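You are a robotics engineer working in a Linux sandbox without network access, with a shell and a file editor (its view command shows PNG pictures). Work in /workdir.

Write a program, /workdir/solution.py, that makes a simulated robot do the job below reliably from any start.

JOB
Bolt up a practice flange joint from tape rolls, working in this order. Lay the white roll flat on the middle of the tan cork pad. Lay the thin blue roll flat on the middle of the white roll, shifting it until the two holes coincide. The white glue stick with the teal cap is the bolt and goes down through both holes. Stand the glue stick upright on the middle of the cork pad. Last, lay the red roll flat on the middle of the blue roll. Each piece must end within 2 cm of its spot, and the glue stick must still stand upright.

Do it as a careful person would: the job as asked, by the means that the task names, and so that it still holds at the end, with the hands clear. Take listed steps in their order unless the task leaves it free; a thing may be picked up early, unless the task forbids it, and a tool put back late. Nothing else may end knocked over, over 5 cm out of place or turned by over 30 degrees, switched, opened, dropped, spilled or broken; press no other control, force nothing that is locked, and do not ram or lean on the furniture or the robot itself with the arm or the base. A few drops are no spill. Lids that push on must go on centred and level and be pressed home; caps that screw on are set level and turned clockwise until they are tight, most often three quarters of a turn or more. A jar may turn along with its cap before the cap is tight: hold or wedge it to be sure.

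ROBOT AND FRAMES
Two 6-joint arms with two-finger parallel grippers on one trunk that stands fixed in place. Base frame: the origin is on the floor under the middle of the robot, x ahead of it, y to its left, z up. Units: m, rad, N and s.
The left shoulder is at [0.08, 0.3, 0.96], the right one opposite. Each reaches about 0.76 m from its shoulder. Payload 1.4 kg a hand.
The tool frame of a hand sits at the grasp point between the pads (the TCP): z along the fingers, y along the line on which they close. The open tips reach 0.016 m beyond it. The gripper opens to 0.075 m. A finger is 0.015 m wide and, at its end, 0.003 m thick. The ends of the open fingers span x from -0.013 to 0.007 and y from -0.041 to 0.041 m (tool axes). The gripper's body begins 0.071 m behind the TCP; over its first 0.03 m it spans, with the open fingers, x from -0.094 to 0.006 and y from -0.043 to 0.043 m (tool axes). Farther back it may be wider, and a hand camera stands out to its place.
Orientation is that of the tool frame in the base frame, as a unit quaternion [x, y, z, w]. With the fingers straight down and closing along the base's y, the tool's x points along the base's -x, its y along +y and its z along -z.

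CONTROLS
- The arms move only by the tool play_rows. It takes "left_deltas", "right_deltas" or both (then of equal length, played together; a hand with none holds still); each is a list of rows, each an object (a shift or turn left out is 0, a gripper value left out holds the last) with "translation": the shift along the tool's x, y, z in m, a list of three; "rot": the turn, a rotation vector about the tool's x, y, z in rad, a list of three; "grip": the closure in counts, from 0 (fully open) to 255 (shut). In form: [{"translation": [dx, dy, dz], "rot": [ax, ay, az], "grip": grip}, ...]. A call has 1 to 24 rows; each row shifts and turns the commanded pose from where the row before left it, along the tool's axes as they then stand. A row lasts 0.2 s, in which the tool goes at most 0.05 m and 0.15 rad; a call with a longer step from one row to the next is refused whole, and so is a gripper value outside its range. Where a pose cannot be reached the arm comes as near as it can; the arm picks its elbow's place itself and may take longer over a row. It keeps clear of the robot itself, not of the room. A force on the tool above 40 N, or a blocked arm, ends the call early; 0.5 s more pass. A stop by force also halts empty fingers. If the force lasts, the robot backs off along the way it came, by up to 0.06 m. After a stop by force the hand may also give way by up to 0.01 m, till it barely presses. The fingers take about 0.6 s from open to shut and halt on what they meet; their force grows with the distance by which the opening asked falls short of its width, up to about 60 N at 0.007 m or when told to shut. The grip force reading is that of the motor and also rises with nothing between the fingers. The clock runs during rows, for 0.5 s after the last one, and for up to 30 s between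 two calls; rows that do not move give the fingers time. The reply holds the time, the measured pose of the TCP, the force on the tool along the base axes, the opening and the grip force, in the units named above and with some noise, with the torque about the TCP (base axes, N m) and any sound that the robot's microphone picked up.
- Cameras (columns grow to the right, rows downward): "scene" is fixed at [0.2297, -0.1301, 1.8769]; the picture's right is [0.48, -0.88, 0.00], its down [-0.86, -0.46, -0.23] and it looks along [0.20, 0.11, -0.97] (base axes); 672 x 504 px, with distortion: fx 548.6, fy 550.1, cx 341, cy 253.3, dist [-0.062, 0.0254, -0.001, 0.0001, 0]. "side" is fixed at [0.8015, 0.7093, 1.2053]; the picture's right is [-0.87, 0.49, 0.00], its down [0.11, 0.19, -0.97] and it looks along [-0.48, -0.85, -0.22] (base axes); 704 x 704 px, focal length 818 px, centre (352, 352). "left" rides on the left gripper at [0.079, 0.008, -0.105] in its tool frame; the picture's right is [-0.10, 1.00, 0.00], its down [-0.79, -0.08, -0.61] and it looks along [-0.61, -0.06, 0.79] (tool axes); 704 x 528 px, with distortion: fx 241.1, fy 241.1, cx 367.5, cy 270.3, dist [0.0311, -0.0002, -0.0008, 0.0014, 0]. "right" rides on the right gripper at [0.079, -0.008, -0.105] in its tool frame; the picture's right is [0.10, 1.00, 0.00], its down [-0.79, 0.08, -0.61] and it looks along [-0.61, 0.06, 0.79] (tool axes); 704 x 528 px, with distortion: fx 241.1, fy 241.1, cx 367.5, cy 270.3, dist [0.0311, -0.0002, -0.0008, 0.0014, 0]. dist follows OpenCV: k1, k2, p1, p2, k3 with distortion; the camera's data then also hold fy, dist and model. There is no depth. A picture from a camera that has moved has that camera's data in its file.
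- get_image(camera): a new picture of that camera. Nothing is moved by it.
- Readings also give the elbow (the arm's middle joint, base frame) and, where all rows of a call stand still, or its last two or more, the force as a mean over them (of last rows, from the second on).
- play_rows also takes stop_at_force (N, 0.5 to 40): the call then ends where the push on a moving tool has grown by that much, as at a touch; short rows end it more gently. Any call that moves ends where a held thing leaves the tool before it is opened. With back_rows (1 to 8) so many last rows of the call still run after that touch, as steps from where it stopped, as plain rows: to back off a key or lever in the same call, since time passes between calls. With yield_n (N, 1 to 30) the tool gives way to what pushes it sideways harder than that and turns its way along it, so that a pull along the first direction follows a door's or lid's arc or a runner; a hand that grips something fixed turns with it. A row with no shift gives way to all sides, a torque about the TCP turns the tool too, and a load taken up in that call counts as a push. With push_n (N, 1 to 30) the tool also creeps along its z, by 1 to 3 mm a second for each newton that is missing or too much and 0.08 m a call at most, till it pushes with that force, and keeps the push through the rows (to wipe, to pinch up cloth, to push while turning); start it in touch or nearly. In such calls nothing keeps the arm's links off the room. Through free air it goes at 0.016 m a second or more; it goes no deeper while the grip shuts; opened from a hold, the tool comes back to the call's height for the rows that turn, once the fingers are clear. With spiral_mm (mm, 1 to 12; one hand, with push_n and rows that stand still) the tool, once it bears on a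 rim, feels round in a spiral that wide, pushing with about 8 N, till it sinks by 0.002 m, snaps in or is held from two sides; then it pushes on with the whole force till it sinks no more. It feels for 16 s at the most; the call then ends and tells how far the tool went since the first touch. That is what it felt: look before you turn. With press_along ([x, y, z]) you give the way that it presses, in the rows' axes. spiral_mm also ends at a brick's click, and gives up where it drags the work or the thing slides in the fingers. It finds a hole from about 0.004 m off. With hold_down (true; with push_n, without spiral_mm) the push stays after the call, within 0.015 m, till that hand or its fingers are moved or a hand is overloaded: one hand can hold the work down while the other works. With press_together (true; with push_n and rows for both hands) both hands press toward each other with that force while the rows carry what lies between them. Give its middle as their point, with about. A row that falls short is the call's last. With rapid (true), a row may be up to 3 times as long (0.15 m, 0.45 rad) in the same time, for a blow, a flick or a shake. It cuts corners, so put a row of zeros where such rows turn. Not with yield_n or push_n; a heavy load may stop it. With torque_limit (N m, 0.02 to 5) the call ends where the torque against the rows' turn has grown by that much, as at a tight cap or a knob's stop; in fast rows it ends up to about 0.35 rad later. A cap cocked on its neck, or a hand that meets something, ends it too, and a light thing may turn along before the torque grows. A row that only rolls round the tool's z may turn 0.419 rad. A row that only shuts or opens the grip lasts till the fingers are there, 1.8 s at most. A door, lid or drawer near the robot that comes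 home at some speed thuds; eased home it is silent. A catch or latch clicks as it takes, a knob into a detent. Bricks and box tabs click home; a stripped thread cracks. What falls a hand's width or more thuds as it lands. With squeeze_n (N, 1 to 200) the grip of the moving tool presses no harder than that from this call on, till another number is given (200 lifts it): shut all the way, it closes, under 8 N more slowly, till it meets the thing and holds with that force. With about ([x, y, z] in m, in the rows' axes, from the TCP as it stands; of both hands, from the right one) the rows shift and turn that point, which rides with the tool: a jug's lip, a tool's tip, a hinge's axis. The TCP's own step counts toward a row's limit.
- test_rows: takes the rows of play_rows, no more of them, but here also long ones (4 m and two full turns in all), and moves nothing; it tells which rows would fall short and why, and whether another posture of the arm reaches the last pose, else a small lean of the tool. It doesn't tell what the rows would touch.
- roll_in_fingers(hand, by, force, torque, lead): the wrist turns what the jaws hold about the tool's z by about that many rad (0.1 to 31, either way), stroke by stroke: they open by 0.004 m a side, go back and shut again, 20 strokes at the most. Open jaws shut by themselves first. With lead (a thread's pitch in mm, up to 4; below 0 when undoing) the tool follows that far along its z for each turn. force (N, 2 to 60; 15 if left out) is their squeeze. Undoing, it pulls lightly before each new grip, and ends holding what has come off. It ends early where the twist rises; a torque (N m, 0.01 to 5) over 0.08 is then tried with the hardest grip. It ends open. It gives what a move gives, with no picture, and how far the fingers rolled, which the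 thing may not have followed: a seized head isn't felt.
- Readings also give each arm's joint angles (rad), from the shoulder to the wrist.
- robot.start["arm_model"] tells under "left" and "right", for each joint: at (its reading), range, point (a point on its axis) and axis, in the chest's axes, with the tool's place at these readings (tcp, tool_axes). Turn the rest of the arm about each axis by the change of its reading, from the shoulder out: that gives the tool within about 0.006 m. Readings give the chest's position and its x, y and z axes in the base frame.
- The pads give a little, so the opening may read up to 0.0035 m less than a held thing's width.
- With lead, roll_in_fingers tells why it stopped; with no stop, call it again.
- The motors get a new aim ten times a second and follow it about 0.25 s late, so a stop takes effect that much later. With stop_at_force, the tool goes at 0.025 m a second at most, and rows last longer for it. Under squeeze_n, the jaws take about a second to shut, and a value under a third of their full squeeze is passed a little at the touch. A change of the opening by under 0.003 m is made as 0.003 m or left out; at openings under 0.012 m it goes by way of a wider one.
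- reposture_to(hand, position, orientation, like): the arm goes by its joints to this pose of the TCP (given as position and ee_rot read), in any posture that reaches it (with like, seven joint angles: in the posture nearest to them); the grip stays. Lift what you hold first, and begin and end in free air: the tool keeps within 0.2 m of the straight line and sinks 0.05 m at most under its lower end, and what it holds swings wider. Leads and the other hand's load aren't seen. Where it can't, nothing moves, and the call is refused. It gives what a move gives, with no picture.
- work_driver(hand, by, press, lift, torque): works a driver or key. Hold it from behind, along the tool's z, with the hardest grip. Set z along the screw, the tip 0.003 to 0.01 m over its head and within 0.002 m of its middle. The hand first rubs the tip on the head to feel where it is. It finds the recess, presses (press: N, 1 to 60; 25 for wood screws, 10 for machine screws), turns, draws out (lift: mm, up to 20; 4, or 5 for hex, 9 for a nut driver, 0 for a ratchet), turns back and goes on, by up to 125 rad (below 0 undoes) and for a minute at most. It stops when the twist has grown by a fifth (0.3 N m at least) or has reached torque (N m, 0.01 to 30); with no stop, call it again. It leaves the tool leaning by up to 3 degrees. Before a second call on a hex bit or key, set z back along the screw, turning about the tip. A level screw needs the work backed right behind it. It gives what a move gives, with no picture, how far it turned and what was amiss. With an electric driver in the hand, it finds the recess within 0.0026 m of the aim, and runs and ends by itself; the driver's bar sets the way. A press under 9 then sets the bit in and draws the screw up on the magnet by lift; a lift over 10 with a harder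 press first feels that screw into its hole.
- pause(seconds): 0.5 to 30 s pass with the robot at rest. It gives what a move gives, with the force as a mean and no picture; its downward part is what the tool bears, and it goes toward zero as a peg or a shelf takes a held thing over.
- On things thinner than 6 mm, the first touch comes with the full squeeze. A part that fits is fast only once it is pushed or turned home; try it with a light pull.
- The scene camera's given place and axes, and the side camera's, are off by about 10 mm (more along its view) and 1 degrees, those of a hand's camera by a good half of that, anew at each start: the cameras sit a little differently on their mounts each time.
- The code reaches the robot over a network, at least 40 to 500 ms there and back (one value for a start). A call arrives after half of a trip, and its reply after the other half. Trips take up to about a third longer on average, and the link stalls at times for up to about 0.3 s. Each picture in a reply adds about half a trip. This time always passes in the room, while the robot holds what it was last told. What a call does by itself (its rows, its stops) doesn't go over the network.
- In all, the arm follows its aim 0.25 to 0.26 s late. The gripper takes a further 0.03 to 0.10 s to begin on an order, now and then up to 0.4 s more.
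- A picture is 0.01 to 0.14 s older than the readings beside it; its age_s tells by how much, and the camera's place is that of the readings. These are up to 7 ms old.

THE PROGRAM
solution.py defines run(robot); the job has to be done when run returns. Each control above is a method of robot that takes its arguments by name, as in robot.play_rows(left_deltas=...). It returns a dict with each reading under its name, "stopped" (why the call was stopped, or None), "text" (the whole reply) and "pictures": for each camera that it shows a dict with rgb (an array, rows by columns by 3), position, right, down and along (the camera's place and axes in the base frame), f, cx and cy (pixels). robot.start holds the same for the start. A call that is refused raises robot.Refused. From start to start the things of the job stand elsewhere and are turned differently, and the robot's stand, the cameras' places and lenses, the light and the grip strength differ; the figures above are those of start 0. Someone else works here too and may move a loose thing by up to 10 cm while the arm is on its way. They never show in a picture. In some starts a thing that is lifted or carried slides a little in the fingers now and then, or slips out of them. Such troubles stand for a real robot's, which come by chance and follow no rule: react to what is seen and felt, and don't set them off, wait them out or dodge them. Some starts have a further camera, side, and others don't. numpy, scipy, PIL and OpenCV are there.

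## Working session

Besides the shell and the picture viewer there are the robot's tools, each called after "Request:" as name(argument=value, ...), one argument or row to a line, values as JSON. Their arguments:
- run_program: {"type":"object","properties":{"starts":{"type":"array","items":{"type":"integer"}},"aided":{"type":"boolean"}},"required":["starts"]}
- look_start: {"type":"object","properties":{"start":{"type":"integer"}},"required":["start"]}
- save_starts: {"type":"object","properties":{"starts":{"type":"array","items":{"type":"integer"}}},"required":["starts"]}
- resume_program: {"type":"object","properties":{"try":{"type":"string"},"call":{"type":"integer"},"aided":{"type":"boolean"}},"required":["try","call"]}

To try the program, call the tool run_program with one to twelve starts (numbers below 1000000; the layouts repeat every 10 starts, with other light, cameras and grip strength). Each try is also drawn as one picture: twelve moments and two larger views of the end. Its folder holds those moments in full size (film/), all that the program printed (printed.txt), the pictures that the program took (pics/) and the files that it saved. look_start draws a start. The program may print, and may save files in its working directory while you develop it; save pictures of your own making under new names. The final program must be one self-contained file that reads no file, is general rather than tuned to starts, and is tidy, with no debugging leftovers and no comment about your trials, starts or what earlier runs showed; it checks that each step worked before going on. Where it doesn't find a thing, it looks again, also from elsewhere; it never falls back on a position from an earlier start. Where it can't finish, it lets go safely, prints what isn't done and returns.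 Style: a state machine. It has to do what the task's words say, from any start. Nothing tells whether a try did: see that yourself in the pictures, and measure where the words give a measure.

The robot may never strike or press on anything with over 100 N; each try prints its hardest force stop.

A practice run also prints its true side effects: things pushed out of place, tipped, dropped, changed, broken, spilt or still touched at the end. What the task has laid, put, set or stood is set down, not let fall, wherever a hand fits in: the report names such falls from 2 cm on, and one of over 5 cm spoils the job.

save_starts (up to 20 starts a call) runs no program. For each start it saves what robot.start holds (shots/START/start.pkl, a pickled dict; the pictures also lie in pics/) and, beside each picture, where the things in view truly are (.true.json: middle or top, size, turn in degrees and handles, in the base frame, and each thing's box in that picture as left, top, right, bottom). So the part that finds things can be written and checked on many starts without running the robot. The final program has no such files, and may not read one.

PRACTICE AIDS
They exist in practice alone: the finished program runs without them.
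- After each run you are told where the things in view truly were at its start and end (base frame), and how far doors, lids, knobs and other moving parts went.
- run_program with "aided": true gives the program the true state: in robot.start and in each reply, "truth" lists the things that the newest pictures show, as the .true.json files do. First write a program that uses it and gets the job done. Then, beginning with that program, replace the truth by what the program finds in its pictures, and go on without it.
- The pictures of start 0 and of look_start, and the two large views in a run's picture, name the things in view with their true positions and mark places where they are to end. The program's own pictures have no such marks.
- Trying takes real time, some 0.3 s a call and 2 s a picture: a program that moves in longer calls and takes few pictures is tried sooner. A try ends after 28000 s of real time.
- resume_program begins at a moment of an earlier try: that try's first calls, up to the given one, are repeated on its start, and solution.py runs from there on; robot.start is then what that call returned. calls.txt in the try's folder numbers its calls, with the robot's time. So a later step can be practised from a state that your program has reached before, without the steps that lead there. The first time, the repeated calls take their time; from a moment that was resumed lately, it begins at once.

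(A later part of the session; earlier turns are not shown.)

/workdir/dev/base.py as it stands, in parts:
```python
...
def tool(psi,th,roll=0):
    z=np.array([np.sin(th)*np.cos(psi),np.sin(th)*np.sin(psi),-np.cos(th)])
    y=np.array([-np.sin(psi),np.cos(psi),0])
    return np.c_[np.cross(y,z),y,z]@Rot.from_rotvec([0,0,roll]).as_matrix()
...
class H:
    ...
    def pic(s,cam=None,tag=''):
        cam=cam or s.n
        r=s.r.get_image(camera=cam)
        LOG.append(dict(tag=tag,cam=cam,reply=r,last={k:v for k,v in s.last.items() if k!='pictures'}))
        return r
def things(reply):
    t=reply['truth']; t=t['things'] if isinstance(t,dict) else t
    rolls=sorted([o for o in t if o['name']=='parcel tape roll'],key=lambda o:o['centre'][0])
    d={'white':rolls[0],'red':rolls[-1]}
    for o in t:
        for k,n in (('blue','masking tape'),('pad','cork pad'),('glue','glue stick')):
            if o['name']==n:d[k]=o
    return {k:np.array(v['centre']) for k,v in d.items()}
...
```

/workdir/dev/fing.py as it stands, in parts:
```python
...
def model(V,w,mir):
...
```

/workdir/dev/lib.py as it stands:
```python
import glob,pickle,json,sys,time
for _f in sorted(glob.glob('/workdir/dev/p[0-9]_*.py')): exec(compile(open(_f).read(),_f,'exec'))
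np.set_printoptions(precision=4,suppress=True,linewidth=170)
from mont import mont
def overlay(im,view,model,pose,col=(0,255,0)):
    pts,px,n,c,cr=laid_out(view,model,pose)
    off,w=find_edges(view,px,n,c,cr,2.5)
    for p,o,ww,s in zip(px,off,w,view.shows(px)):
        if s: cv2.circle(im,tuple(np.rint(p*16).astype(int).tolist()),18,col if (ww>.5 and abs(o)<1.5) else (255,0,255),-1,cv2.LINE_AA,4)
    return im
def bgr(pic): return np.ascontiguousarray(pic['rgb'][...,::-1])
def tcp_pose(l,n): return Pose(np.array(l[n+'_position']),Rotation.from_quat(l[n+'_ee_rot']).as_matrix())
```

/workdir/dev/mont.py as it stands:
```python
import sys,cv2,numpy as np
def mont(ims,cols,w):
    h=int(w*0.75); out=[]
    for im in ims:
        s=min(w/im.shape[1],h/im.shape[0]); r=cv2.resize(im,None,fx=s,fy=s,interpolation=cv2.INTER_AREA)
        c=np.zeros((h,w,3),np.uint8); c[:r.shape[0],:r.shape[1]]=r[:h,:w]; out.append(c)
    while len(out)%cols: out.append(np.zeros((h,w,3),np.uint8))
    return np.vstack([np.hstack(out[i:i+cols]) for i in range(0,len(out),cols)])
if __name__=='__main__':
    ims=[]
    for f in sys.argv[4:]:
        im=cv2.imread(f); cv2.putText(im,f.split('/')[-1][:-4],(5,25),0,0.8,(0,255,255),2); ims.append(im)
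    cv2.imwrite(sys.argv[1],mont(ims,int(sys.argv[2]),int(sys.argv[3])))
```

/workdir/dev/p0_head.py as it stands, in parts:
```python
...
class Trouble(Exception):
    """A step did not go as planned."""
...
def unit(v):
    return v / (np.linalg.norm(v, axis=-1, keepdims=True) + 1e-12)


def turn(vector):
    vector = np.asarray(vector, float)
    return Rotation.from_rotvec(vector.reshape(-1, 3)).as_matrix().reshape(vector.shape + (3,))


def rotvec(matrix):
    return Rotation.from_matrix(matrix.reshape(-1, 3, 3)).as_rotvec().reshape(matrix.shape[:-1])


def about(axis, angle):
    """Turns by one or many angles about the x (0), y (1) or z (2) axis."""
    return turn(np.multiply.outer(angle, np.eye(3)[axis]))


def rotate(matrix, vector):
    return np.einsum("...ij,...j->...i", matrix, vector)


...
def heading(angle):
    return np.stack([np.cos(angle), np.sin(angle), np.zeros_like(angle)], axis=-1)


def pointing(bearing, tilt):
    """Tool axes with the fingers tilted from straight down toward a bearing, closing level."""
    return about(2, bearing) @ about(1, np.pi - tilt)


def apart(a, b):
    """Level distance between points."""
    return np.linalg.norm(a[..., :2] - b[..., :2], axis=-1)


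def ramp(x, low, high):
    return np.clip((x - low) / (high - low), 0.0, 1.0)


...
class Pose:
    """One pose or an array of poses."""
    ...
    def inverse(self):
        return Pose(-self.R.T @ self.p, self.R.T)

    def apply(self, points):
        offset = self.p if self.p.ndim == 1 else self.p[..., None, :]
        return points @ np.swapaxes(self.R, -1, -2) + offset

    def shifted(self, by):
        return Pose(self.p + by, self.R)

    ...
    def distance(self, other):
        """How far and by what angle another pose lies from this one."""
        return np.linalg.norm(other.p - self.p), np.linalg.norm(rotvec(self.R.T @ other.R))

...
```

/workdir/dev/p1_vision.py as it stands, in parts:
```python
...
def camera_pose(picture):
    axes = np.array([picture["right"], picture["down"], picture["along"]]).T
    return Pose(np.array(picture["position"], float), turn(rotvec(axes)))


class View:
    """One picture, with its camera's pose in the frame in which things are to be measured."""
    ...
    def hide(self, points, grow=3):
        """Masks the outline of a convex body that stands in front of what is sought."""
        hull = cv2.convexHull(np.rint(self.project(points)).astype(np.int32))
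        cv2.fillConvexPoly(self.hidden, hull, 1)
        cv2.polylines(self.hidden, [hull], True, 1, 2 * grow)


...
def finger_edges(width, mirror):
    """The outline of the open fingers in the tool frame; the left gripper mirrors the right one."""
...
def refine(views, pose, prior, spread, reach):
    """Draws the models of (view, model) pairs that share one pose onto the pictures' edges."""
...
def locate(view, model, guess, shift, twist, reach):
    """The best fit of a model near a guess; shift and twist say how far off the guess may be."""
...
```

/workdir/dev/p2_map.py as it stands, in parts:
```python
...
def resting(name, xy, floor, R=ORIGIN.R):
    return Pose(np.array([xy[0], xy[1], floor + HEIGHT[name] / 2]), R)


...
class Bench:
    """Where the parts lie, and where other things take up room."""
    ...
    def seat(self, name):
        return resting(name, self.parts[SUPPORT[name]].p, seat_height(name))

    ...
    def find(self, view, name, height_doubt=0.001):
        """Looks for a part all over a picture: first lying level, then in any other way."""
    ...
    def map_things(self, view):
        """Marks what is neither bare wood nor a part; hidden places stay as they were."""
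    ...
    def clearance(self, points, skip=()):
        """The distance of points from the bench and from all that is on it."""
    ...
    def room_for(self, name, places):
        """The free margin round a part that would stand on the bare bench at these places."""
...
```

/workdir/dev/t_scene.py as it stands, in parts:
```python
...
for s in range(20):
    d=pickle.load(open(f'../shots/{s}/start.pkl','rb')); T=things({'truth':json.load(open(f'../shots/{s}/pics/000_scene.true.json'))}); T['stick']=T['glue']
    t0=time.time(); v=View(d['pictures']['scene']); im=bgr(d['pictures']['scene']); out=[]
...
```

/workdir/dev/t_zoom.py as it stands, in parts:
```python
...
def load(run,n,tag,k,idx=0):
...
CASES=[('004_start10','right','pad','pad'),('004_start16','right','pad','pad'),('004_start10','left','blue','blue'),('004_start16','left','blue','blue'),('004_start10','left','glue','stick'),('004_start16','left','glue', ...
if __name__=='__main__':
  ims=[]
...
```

View /workdir/m.png

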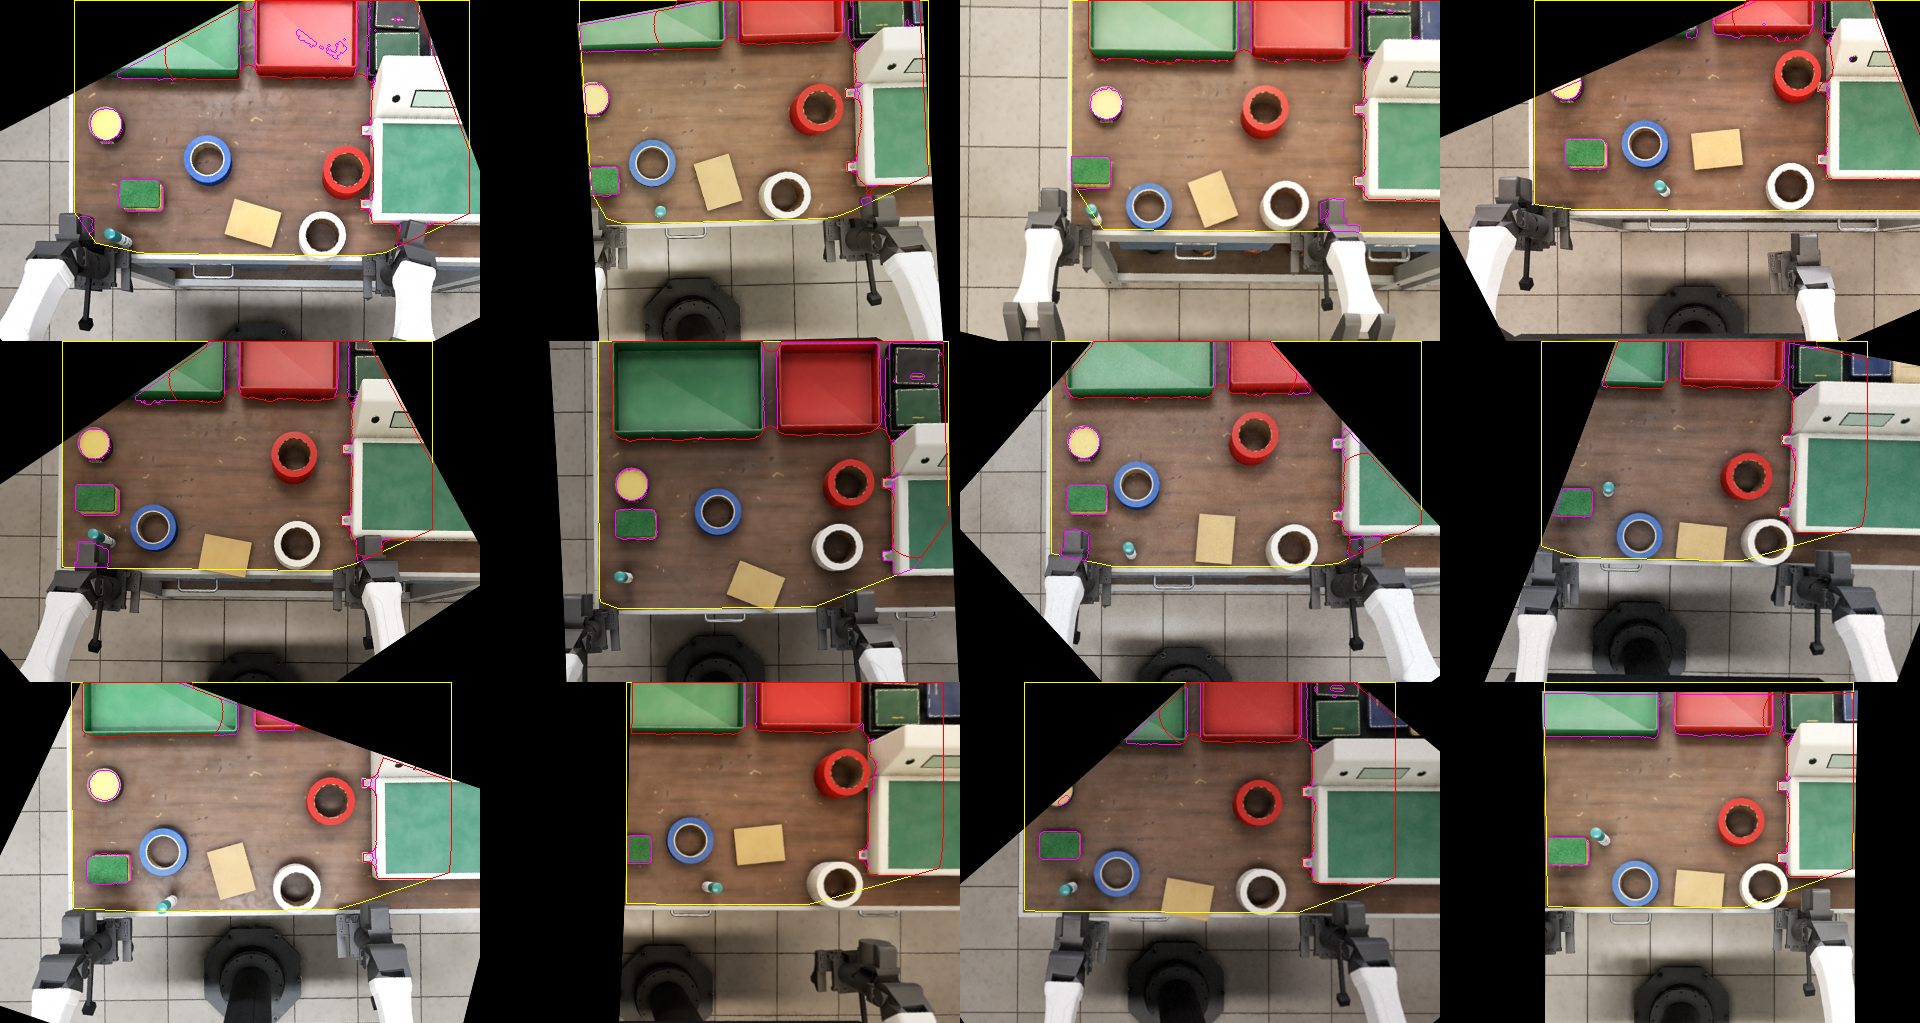

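```bash
cd /workdir/dev; cat > p3_arm.py <<'E'
# ------------------------------------------------------------------------------------- the arms

FULL_OPENING = 0.075
PLAY = np.array([3.0, 10.0, 10.0, 9.0, 5.0, 5.0]) * 1e-3  # by how much each joint trails its aim
FINGER_BALLS = np.array([[0.000, 0.002, 0.010, 0.006], [0.000, 0.003, -0.010, 0.006],
                         [-0.003, 0.007, -0.031, 0.009], [-0.007, 0.012, -0.055, 0.013],
                         [-0.028, 0.003, -0.022, 0.007], [-0.050, 0.008, -0.055, 0.014]])
BODY_BALLS = np.array([[x, y, -0.085, 0.016] for x in (-0.010, -0.044, -0.078) for y in (-0.03, 0.0, 0.03)]
                      + [[-0.044, 0, -0.120, 0.034], [-0.044, 0, -0.166, 0.042], [0.020, 0, -0.115, 0.010],
                         [0.048, 0, -0.113, 0.010], [0.083, 0, -0.111, 0.019]])


def hand_balls(width):
    """The gripper and its camera as balls (x, y, z, radius) in the tool frame."""
    finger = FINGER_BALLS + [0, width / 2, 0, 0]
    return np.vstack([finger, finger * [1, -1, 1, 1], BODY_BALLS])


def part_balls(name, pose):
    radius = 0.012
    levels = np.linspace(-1, 1, round(HEIGHT[name] / 2 / radius)) * (HEIGHT[name] / 2 - radius)
    rim = (RADIUS[name] - radius) * heading(np.arange(12 if name in ROLLS else 1) * np.pi / 6)
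    centres = pose.apply(np.vstack([rim + level * UP for level in levels]))
    return np.column_stack([centres, np.full(len(centres), radius)])


def box_round(centres, radius):
    return np.vstack([centres + side * radius * axis for side in (-1, 1) for axis in np.eye(3)])


class Chain:
    """Kinematics of an arm: swivel, shoulder, elbow, wrist pitch, wrist yaw and roll."""

    def __init__(self, model, chest):
        point, axis = np.array(model["point"]) + chest, np.array(model["axis"])
        upper, fore = point[3] - point[1], point[4] - point[3]
        self.base = np.append(point[0, :2], point[1, 2])
        self.out = apart(point[1], point[0])
        self.links = np.linalg.norm([upper, fore, np.cross(point[5] - point[4], axis[5])], axis=1)
        wrist = point[6] + axis[6] * ((point[5] - point[6]) @ axis[6])
        self.wrist = np.array(model["tool_axes"]) @ (wrist - np.array(model["tcp"]) - chest)
        self.low = np.array([-1.5, -1.5, 0.2, -1.52, -1.52, -2.04])
        self.high = np.array([1.5, 2.04, 2.78, 1.52, 1.52, 2.04])

    def solve(self, pose):
        """Joint angles for poses, and how far (m) each pose lies inside the arm's reach."""
        upper, fore, hand = self.links
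        wrist = pose.p + pose.R @ self.wrist - self.base
        swivel = np.arctan2(wrist[..., 1], wrist[..., 0])
        local = about(2, -swivel) @ pose.R
        pitch = np.arctan2(local[..., 0, 2], local[..., 2, 2]) % (2 * np.pi)
        yaw = np.arcsin(local[..., 1, 2].clip(-1, 1))
        roll = np.arctan2(local[..., 1, 0], local[..., 1, 1])
        out = np.hypot(wrist[..., 0], wrist[..., 1]) - self.out - hand * np.sin(pitch)
        up = wrist[..., 2] - hand * np.cos(pitch)
        span = np.hypot(out, up)
        elbow = np.arccos(((span ** 2 - upper ** 2 - fore ** 2) / (2 * upper * fore)).clip(-1, np.cos(self.low[2])))
        shoulder = np.arctan2(out, up) - np.arctan2(fore * np.sin(elbow), upper + fore * np.cos(elbow))
        joints = np.stack([swivel, shoulder, elbow, pitch - shoulder - elbow - ELBOW_BEND, yaw, roll], axis=-1)
        margin = np.minimum(joints - self.low + [0, 0, 1, 0, 0, 0], self.high - joints).min(axis=-1)
        return joints, np.minimum(upper + fore - 0.003 - span, 0.2 * margin)

    def pose(self, joints):
        swivel, shoulder, elbow, bend, yaw, roll = joints.clip(self.low, self.high)
        angles = np.cumsum([shoulder, elbow, bend + ELBOW_BEND])
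        wrist = (self.out + self.links @ np.sin(angles)) * heading(swivel) + self.links @ np.cos(angles) * UP
        R = about(2, swivel) @ about(1, angles[2]) @ about(0, -yaw) @ about(2, roll)
        return Pose(self.base + wrist - R @ self.wrist, R)


ELBOW_BEND = 0.24


class Hand:
    """One arm. Poses given to it and by it are in the map's frame; the readings differ a little."""

    def __init__(self, robot, side):
        self.robot, self.side = robot, side
        self.outward = 1 if side == "left" else -1
        self.chain = Chain(robot.start["arm_model"][side], np.array(robot.start["chest position"]))
        self.read(robot.start)
        self.command = self.reading
        self.grip = 0
        self.driven = np.zeros(6)  # the side from which each joint was last moved
        self.droop = np.zeros(6)
        self.offset = np.zeros(6)  # shift and turn from the reading to the true pose
        self.doubt = np.diag([0.02] * 3 + [0.04] * 3) ** 2
        self.mount = self.reading.inverse() @ camera_pose(robot.start["pictures"][side])
        self.held, self.hold = None, None

    def read(self, reply):
        axes = Rotation.from_quat(reply[self.side + "_ee_rot"]).as_matrix()
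        self.reading = Pose(np.array(reply[self.side + "_position"]), axes)
        self.elbow = np.array(reply[self.side + "_elbow"])
        self.width = reply[self.side + "_width"]

    @property
    def pose(self):
        return Pose(self.reading.p + self.offset[:3], turn(self.offset[3:]) @ self.reading.R)

    @property
    def shoulder(self):
        return self.chain.base + self.offset[:3]

    def as_read(self, pose):
        return Pose(pose.p - self.offset[:3], turn(-self.offset[3:]) @ pose.R)

    def slack(self, poses):
        return self.chain.solve(self.as_read(poses))[1]

    def station(self, outward, reach, height, tilt):
        """A pose at a bearing from the shoulder, counted away from the robot's middle."""
        bearing = self.outward * np.radians(outward)
        place = self.chain.base * [1, 1, 0] + reach * heading(bearing) + height * UP
        return Pose(place + self.offset[:3], pointing(bearing, np.radians(tilt)))

    def balls(self):
        balls = hand_balls(self.width)
        return np.vstack([balls, part_balls(self.held, self.hold)]) if self.held else balls

    def play(self, rows, **options):
        reply = self.robot.play_rows(**{self.side + "_deltas": rows}, **options)
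        self.read(reply)
        if reply["stopped"] or "out of reach" in reply["text"]:
            self.command, self.driven = self.reading, np.zeros(6)
            raise Trouble(f"the {self.side} arm stopped: {reply['stopped'] or 'out of reach'}")

    def follow(self, path, step=0.03, free=True):
        """Moves through poses, aiming beyond them by the joints' play and droop."""
        joints = self.chain.solve(self.reading)[0]
        rows = []
        for k, pose in enumerate(path):
            previous, joints = joints, self.chain.solve(self.as_read(pose))[0]
            self.driven = np.clip(self.driven + (joints - previous) / 0.003, -1, 1)
            aim = self.chain.pose(joints + self.droop + PLAY * self.driven)
            way, angle = self.command.distance(aim)
            length = max(way / step, angle / (4 * step), angle / 0.14)
            if length < 0.5 and k < len(path) - 1:
                continue
            count = max(1, int(np.ceil(length)))
            for point in self.command.toward(aim, np.arange(1, count + 1) / count):
                row = self.command.inverse() @ point
                rows.append({"translation": row.p.tolist(), "rot": rotvec(row.R).tolist(), "grip": self.grip})
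                self.command = point
        for k in range(0, len(rows), 24):
            self.play(rows[k:k + 24])
        if free:
            lag = self.chain.solve(self.command)[0] - self.chain.solve(self.reading)[0]
            self.droop = np.clip(lag - PLAY * self.driven, -0.07, 0.07)

    def move(self, goal, within=0.002, step=0.02):
        """Goes straight to a pose and corrects until the readings show it."""
        way, angle = self.pose.distance(goal)
        count = 1 + int(max(way / 0.015, angle / 0.06))
        self.follow(list(self.pose.toward(goal, np.arange(1, count + 1) / count)), step)
        nearest = self.chain.pose(self.chain.solve(self.as_read(goal))[0])
        for attempt in range(3):
            way, angle = self.reading.distance(nearest)
            if way < within and angle < 10 * within:
                return
            if attempt and way > 0.014:
                raise Trouble(f"the {self.side} hand is held up")
            self.follow([goal], step)

    def set_width(self, width, **options):
        self.grip = int(np.clip(round(255 * (1 - width / FULL_OPENING)), 0, 255))
        self.play([{"grip": self.grip}], **options)

    def picture(self):
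        return self.robot.get_image(camera=self.side)["pictures"][self.side]

    def view(self):
        """A new picture in the map's frame, with the gripper masked."""
        view = View(self.picture(), self.pose @ self.mount)
        finger = np.array([[7, 0, 17], [7, 3, 17], [-10, 0, 16], [7, 25, -55], [7, 25, -70], [-85, 0, -68]])
        for side in (-1, 1):
            view.hide(self.pose.apply((finger / 1000 + [0, self.width / 2, 0]) * [1, side, 1]))
        view.hide(self.pose.apply(np.array([[x, y, z] for x in (0.008, -0.09) for y in (-0.045, 0.045)
                                            for z in (-0.064, -0.13)])))
        return view

    def hide_in(self, view):
        """Masks this arm in a picture from a fixed camera."""
        elbow, wrist = self.elbow + self.offset[:3], self.pose.apply(self.chain.wrist)
        margin = 0.015 + np.sqrt(self.doubt[0, 0])
        view.hide(box_round(np.array([self.shoulder, elbow]), 0.08))
        view.hide(box_round(np.array([elbow, wrist + 0.06 * UP, wrist]), 0.06 + margin))
        for ball in self.balls():
            view.hide(box_round(self.pose.apply(ball[:3])[None], ball[3] + margin))

    def calibrate(self):
        """Finds how the camera sits on the gripper, from the fingers' outline at two openings."""
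        views = []
        for width in (FULL_OPENING, 0.044):
            self.set_width(width)
            edges = finger_edges(self.width, -self.outward)
            views.append((View(self.picture(), self.mount), lambda eye, edges=edges: edges))
        spread = np.array([0.006] * 3 + [0.008] * 3)
        starts = [locate(view, model, ORIGIN, spread[:3], spread[3:], 5).pose for view, model in views]
        fit = max((refine(views, start, ORIGIN, spread, 4) for start in starts), key=lambda fit: fit.seen)
        if fit.share > 0.6:
            self.mount = fit.pose.inverse() @ self.mount
        return fit.share > 0.6

    def learn(self, fit, known):
        """Corrects the offset by a part seen through this hand's camera and known from the map.

        Returns the part's pose as the hand now sees it. A part that is too far off to be
        explained by the offset has moved, and changes nothing.
        """
        seen = self.pose.inverse() @ fit.pose
        slope = np.eye(6)[:5]
        slope[:3, 3:] = np.cross(np.eye(3), fit.pose.p - self.pose.p).T
        miss = np.append(known.p - fit.pose.p, np.cross(fit.pose.axis, known.axis)[:2])
        noise = np.diag(fit.error[:5] ** 2 + np.array([0.003, 0.003, 0.0015, 0.008, 0.008]) ** 2)
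        weight = np.linalg.inv(slope @ self.doubt @ slope.T + noise)
        if known.lean < 0.03 and miss @ weight @ miss < 30:
            gain = self.doubt @ slope.T @ weight
            self.offset += gain @ miss
            self.doubt -= gain @ slope @ self.doubt
        return self.pose @ seen

    def forget_some(self):
        """The offset changes with the arm's posture and load."""
        self.doubt += np.diag([0.005] * 3 + [0.02] * 3) ** 2


E
cat > p4_plan.py <<'E'
# ------------------------------------------------------------------------------------- planning

OPENING = {"white": 0.044, "blue": 0.044, "red": 0.044, "stick": 0.056}
BITE = {"white": 0.021, "blue": 0.015, "red": 0.021, "stick": 0.024}  # fingertips below the top
WALL = 0.045  # from a roll's axis to the middle of its pinched wall
LIFT = 0.022
SPINS = Pose(np.zeros((72, 3)), about(2, np.arange(72) * np.pi / 36))


@dataclass
class Plan:
    """A hand's way of taking a part, or of setting it down at a goal."""
    hand: Hand
    name: str
    tool: Pose
    goal: Pose
    cost: float


def hover(tool):
    """The pose from which the open fingers slide on to a grasp, and to which they return."""
    return tool.shifted(0.05 * unit(UP - tool.axis))


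def rise(bench, name, pose):
    """How far a part at this pose has to go straight up to be free."""
    in_joint = "pad" in bench.parts and apart(pose.p, bench.parts["pad"].p) < 0.04
    return max(ENTRY[name], LIFT) if in_joint else LIFT


def grasps(name):
    """Tool poses in the part's frame: rolls are pinched by their wall, the stick by its cap."""
    tilts, sides = (range(20, 64, 3), (-WALL, WALL)) if name in ROLLS else (range(25, 86, 5), (0.0,))
    tilt, side = (grid.ravel() for grid in np.meshgrid(np.radians(tilts), sides))
    height = HEIGHT[name] / 2 - BITE[name] + 0.016 * np.cos(tilt) + 0.0065 * np.sin(tilt)
    return Pose(np.column_stack([0 * tilt, side, height]), pointing(0.0, tilt)), tilt


def strain(bench, hand, tools, balls, skip):
    """Zero for poses well within reach and clear of everything, infinite for impossible ones."""
    slack = hand.slack(tools)
    gaps = bench.clearance(tools.apply(balls[:, :3]), skip) - balls[:, 3]
    cost = 2 * ramp(slack, 0.04, 0.0) ** 2 + np.sum(ramp(gaps, 0.028, 0.0) ** 2, axis=-1)
    return np.where((slack > 0.002) & (gaps.min(axis=-1) > 0.003), cost, np.inf)


def rate(bench, hand, name, pose, grips):
    """For each grip, the best tool pose round a part at this pose, and its cost."""
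    tools = (pose @ SPINS)[None] @ grips[:, None]
    balls = hand_balls(OPENING[name])
    stages = (tools, hover(tools), tools.shifted(rise(bench, name, pose) * UP))
    cost = sum(strain(bench, hand, stage, balls, (name,)) for stage in stages)
    cost += 0.3 * (1 - np.sum(unit(tools.axis * [1, 1, 0]) * unit((tools.p - hand.shoulder) * [1, 1, 0]), axis=-1))
    best = np.arange(len(cost)), cost.argmin(axis=1)
    return tools[best], cost[best]


def plan_transfer(bench, hand, name, source, goal):
    grips, tilt = grasps(name)
    tools, cost = rate(bench, hand, name, source, grips)
    cost = cost + rate(bench, hand, name, goal, grips)[1] + 2 * (tilt - 0.6) ** 2
    return Plan(hand, name, tools[cost.argmin()], goal, cost.min())


def plan_placing(bench, hand, goal):
    tools, cost = rate(bench, hand, hand.held, goal, hand.hold.inverse()[None])
    return Plan(hand, hand.held, tools[0], goal, cost[0])


def cheapest(plans):
    best = min(plans, key=lambda plan: plan.cost, default=None)
    return best if best is not None and np.isfinite(best.cost) else None


def free_spots(bench, name, near, count):
    """Places on the bare bench with room for a part, the nearest to a point first."""
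    places = np.column_stack([GRID_X[::14, ::14].ravel(), GRID_Y[::14, ::14].ravel()])
    places = places[bench.room_for(name, places) > 0.022]
    return [resting(name, xy, BENCH_Z) for xy in places[np.argsort(apart(places, near))[:count]]]


def onward_cost(bench, hands, name, spot):
    """The cost of taking a part from a spot to its seat."""
    return min(plan_transfer(bench, hand, name, spot, bench.seat(name)).cost for hand in hands)


def plan_relay(bench, hands, name):
    """Carries a part to a spot from which a hand can bring it to its seat."""
    source, plans = bench.parts[name], []
    if not any(np.isfinite(rate(bench, hand, name, source, grasps(name)[0])[1]).any() for hand in hands):
        return None
    middle = (hands[0].shoulder + hands[1].shoulder) / 2 + [0.42, 0, 0]
    for spot in free_spots(bench, name, middle, 24):
        plan = cheapest(plan_transfer(bench, hand, name, source, spot) for hand in hands)
        if plan:
            plan.cost += onward_cost(bench, hands, name, spot)
            plans.append(plan)
    return cheapest(plans)


def hooks(name):
    """Poses of the shut fingertips in a roll's hole, in its frame, and how deep each one hooks."""
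    tilt, roll, overlap = (grid.ravel() for grid in np.meshgrid(
        np.radians(np.arange(38, 72, 2)), np.radians([-75, -50, -25, 0, 25, 50, 75]), [0.013, 0.018, 0.024]))
    depth = overlap * np.tan(np.pi / 2 - tilt - 0.17 * np.abs(np.sin(roll)))
    depth = np.minimum(depth, HEIGHT[name] - 0.012)
    R = pointing(0.0, tilt) @ about(2, roll)
    corner = rotate(R, np.column_stack([np.full(len(roll), 0.0062), -0.002 * np.sign(roll), np.full(len(roll), 0.016)]))
    tip = np.column_stack([overlap - BORE, 0 * depth, HEIGHT[name] / 2 - depth])
    return Pose(tip - corner, R), depth


def plan_drag(bench, hand, hands, name):
    """Draws a roll that lies too far off toward the hand's shoulder."""
    source = bench.parts[name]
    toward = hand.shoulder - source.p
    bearing = np.arctan2(-toward[1], -toward[0])
    shapes, depth = hooks(name)
    balls, plans = hand_balls(0.0), []
    for way in bearing + np.radians([0, -12, 12, -24, 24, -36, 36]):
        tools = Pose(source.p, about(2, way)) @ shapes
        cost = sum(strain(bench, hand, stage, balls, (name,)) for stage in (tools, hover(tools)))
        cost += 12 * ramp(depth, 0.014, 0.0) ** 2 + 0.5 * (1 - tools.R[:, 2, 1].clip(-1, 1) ** 2) * 0
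        room_at_start = bench.room_for(name, source.p)
        for length in np.arange(0.02, 0.21, 0.02):
            shift = -length * heading(way)
            cost = np.where(np.isfinite(strain(bench, hand, tools.shifted(shift), balls, (name,))), cost, np.inf)
            if bench.room_for(name, source.p + shift) < min(0.012, room_at_start - 0.003) or np.isinf(cost.min()):
                break
            goal = source.shifted(shift)
            total = cost.min() + onward_cost(bench, hands, name, goal) + 8 * length
            plans.append(Plan(hand, name, tools[cost.argmin()], goal, total))
    return cheapest(plans)


def route(bench, hand, goal):
    """A path to a pose that stays within reach and keeps the hand and its load clear."""
    knots = np.linspace(0, 4, 45)
    line = hand.pose.toward(goal, ramp(knots, 1, 3))
    bends = np.maximum(0, 1 - np.abs(knots[:, None] - [1, 2, 3]))
    balls, skip = hand.balls(), (hand.held,)
    ends = line[[0, -1]].apply(balls[:, :3])
    end_gaps = bench.clearance(ends, skip) - balls[:, 3]
    end_slack = hand.slack(line[[0, -1]])

    def paths(vias):
        change = bends @ vias
        return Pose(line.p + change[..., :3], turn(change[..., 3:]) @ line.R)

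    def judge(path):
        points = path.apply(balls[:, :3]).astype(np.float32)
        gaps = bench.clearance(points, skip) - balls[:, 3]
        wanted, reserve = 0.028, 0.015
        for k, end in enumerate((line[0], line[-1])):
            gone = np.linalg.norm(path.p - end.p, axis=-1)
            wanted = np.minimum(wanted, end_gaps[k] + 0.4 * gone[..., None])
            reserve = np.minimum(reserve, end_slack[k] + 0.1 * gone)
        lack = np.maximum((wanted - gaps).max(axis=-1), 2 * (reserve - hand.slack(path))).clip(0)
        length = np.linalg.norm(np.diff(points[..., [0, -1], :], axis=-3), axis=-1).mean(axis=-1).sum(axis=-1)
        return length + 40 * lack.max(axis=-1) + 60 * lack.mean(axis=-1), lack.max(axis=-1)

    random = np.random.default_rng(1)
    spread = np.array([0.035, 0.035, 0.035, 0.1, 0.12, 0.12])
    vias = (random.normal(size=(150, 1, 6)) + 0.6 * random.normal(size=(150, 3, 6)) + [0, 0, 1, 0, 0, 0]) * spread
    vias[0] = 0
    for stage in range(14):
        cost, lack = judge(paths(vias))
        best = vias[np.argsort(cost)[:10]]
        if stage >= 3 and lack[cost.argmin()] < 0.003:
            break
        vias = np.vstack([best, np.repeat(best, 12, axis=0)
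                          + random.normal(size=(120, 3, 6)) * spread * 0.5 * 0.87 ** stage])
    if lack[cost.argmin()] > 0.017:
        raise Trouble(f"no clear way for the {hand.side} hand")
    return list(paths(best[0])[1:])


E
cat > t_plan.py <<'E'
from lib import *
from base import things
class R: pass
def world(s):
    d=pickle.load(open(f'../shots/{s}/start.pkl','rb')); r=R(); r.start=d
    T=things({'truth':json.load(open(f'../shots/{s}/pics/000_scene.true.json'))}); T['stick']=T.pop('glue')
    p=d['pictures']['scene']; cam=camera_pose(p); v=View(p,cam); b=Bench()
    f=b.find(v,'white',0.02); v=View(p,cam.shifted(T['white']-f.p))
    b.parts={k:Pose(c,np.eye(3)) for k,c in T.items()}; b.parts['pad']=b.find(v,'pad')
    hands=[Hand(r,n) for n in('left','right')]
    for h in hands: h.doubt*=0.01; h.hide_in(v)
    b.map_things(v)
    return b,hands
def desc(p):
    if p is None: return 'NONE'
    z=p.tool.axis; rad=p.tool.p-p.hand.shoulder
    return f"{p.hand.side[0]} cost {p.cost:.2f} tilt {np.degrees(np.arccos(-z[2])):.0f} off {np.degrees(np.arctan2(z[1],z[0])-np.arctan2(rad[1],rad[0])):.0f} roll {np.degrees(np.arcsin(p.tool.R[2,1])):.0f} slack {p.hand.slack(p.tool)*1e3:.0f} goal {p.goal.p[:2].round(3)}"
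if __name__=='__main__':
  for s in map(int,sys.argv[1:]):
    b,hands=world(s); h=hands[0]
    for name in STEPS:
        for it in range(2):
            t0=time.time(); p=cheapest(plan_transfer(b,h,name,b.parts[name],b.seat(name)) for h in hands); kind='direct'
            if p is None: p=plan_relay(b,hands,name); kind='relay'
            if p is None: p=cheapest(q for q in(plan_drag(b,h,hands,name) for h in hands) if q); kind='drag'
            print(s,name,kind,desc(p),round(time.time()-t0,1))
            if p is None: break
            b.parts[name]=p.goal
            if kind=='direct': break
E
python - <<'E'
from lib import *
d=pickle.load(open('../shots/0/start.pkl','rb'));c=Chain(d['arm_model']['left'],np.array(d['chest position']))
P=Pose(np.array([.5,.2,1.0]),pointing(-.4,.8)@about(2,.3));q,s=c.solve(P);print(q,s,c.pose(q).distance(P),pointing(0.,0.).round(2))
E
python t_plan.py 0 1 2 3 4 5 6 7 8 9
```

```text
[-0.2149  0.139   1.5246  0.4465 -0.1324  0.4297] 0.13977118087196144 (np.float64(1.1443916996305594e-16), np.float64(2.8935286923907146e-16)) [[-1.  0.  0.]
 [ 0.  1.  0.]
 [-0.  0. -1.]]
0 white direct r cost 0.00 tilt 35 off -2 roll 0 slack 183 goal [ 0.471 -0.045] 0.2
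0 blue direct l cost 1.02 tilt 44 off 14 roll 0 slack 40 goal [ 0.471 -0.045] 0.2
0 stick direct l cost 1.78 tilt 50 off 1 roll 0 slack 161 goal [ 0.471 -0.045] 0.1
0 red direct r cost 0.49 tilt 38 off 2 roll 0 slack 74 goal [ 0.471 -0.045] 0.2
1 white direct r cost 0.15 tilt 50 off 2 roll 0 slack 134 goal [0.586 0.011] 0.2
1 blue direct l cost 2.04 tilt 50 off 27 roll 0 slack 34 goal [0.586 0.011] 0.2
1 stick direct l cost 2.44 tilt 60 off 2 roll 0 slack 181 goal [0.586 0.011] 0.1
1 red drag r cost 2.50 tilt 60 off -12 roll 21 slack 27 goal [ 0.714 -0.222] 6.7
1 red direct r cost 1.52 tilt 59 off 9 roll 0 slack 42 goal [0.586 0.011] 0.2
2 white direct r cost 0.03 tilt 41 off 1 roll 0 slack 117 goal [ 0.571 -0.055] 0.2
2 blue direct r cost 1.39 tilt 50 off 11 roll 0 slack 40 goal [ 0.571 -0.055] 0.2
2 stick direct l cost 2.84 tilt 65 off -2 roll 0 slack 169 goal [ 0.571 -0.055] 0.1
2 red drag r cost 3.43 tilt 58 off 12 roll -55 slack 17 goal [ 0.686 -0.215] 8.0
2 red direct r cost 0.77 tilt 53 off 13 roll 0 slack 45 goal [ 0.571 -0.055] 0.2
3 white direct r cost 0.17 tilt 50 off -2 roll 0 slack 159 goal [ 0.645 -0.109] 0.2
3 blue relay l cost 11.26 tilt 50 off 18 roll 0 slack 34 goal [0.62 0.07] 4.7
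3 blue direct r cost 8.34 tilt 53 off -5 roll 0 slack 11 goal [ 0.645 -0.109] 0.2
3 stick direct r cost 2.77 tilt 65 off 1 roll 0 slack 119 goal [ 0.645 -0.109] 0.1
3 red drag r cost 9.26 tilt 68 off -12 roll 23 slack 4 goal [ 0.717 -0.281] 2.9
3 red direct r cost 1.56 tilt 59 off 9 roll 0 slack 43 goal [ 0.645 -0.109] 0.2
4 white direct r cost 0.24 tilt 53 off 2 roll 0 slack 124 goal [0.602 0.008] 0.2
4 blue direct l cost 1.78 tilt 53 off -8 roll 0 slack 63 goal [0.602 0.008] 0.2
4 stick direct l cost 2.77 tilt 65 off 2 roll 0 slack 182 goal [0.602 0.008] 0.1
4 red drag r cost 2.40 tilt 54 off -12 roll 51 slack 33 goal [ 0.716 -0.237] 7.2
4 red direct r cost 1.78 tilt 59 off 11 roll 0 slack 42 goal [0.602 0.008] 0.2
5 white direct r cost 0.06 tilt 44 off 2 roll 0 slack 112 goal [0.529 0.032] 0.2
5 blue direct l cost 0.90 tilt 41 off -1 roll 0 slack 83 goal [0.529 0.032] 0.2
5 stick direct l cost 1.80 tilt 50 off 2 roll 0 slack 126 goal [0.529 0.032] 0.1
5 red drag r cost 3.13 tilt 58 off -12 roll 55 slack 22 goal [ 0.666 -0.138] 6.5
5 red direct r cost 0.76 tilt 53 off 6 roll 0 slack 48 goal [0.529 0.032] 0.2
6 white direct r cost 0.00 tilt 35 off -2 roll 0 slack 101 goal [ 0.446 -0.093] 0.2
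6 blue direct l cost 1.83 tilt 53 off 14 roll 0 slack 39 goal [ 0.446 -0.093] 0.2
6 stick direct l cost 1.99 tilt 55 off 0 roll 0 slack 179 goal [ 0.446 -0.093] 0.1
6 red direct r cost 0.78 tilt 53 off 12 roll 0 slack 45 goal [ 0.446 -0.093] 0.2
7 white direct r cost 0.06 tilt 44 off -2 roll 0 slack 139 goal [ 0.561 -0.019] 0.2
7 blue direct l cost 2.06 tilt 53 off -25 roll 0 slack 35 goal [ 0.561 -0.019] 0.2
7 stick direct l cost 2.36 tilt 60 off -2 roll 0 slack 185 goal [ 0.561 -0.019] 0.1
7 red drag r cost 7.61 tilt 66 off 12 roll -62 slack 5 goal [ 0.677 -0.169] 5.4
7 red direct r cost 0.77 tilt 53 off 9 roll 0 slack 46 goal [ 0.561 -0.019] 0.2
8 white direct r cost 0.00 tilt 35 off 0 roll 0 slack 91 goal [ 0.543 -0.063] 0.2
8 blue direct r cost 1.38 tilt 50 off 12 roll 0 slack 40 goal [ 0.543 -0.063] 0.2
8 stick direct l cost 2.57 tilt 60 off 2 roll 0 slack 65 goal [ 0.543 -0.063] 0.1
8 red direct r cost 1.32 tilt 56 off 14 roll 0 slack 34 goal [ 0.543 -0.063] 0.2
9 white direct r cost 0.24 tilt 53 off 2 roll 0 slack 130 goal [ 0.62  -0.024] 0.2
9 blue direct l cost 4.71 tilt 53 off -33 roll 0 slack 65 goal [ 0.62  -0.024] 0.2
9 stick direct l cost 3.48 tilt 70 off -1 roll 0 slack 183 goal [ 0.62  -0.024] 0.1
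9 red drag r cost 9.49 tilt 70 off -12 roll 46 slack 7 goal [ 0.693 -0.17 ] 6.0
9 red direct r cost 1.78 tilt 59 off 2 roll 0 slack 47 goal [ 0.62  -0.024] 0.2
```

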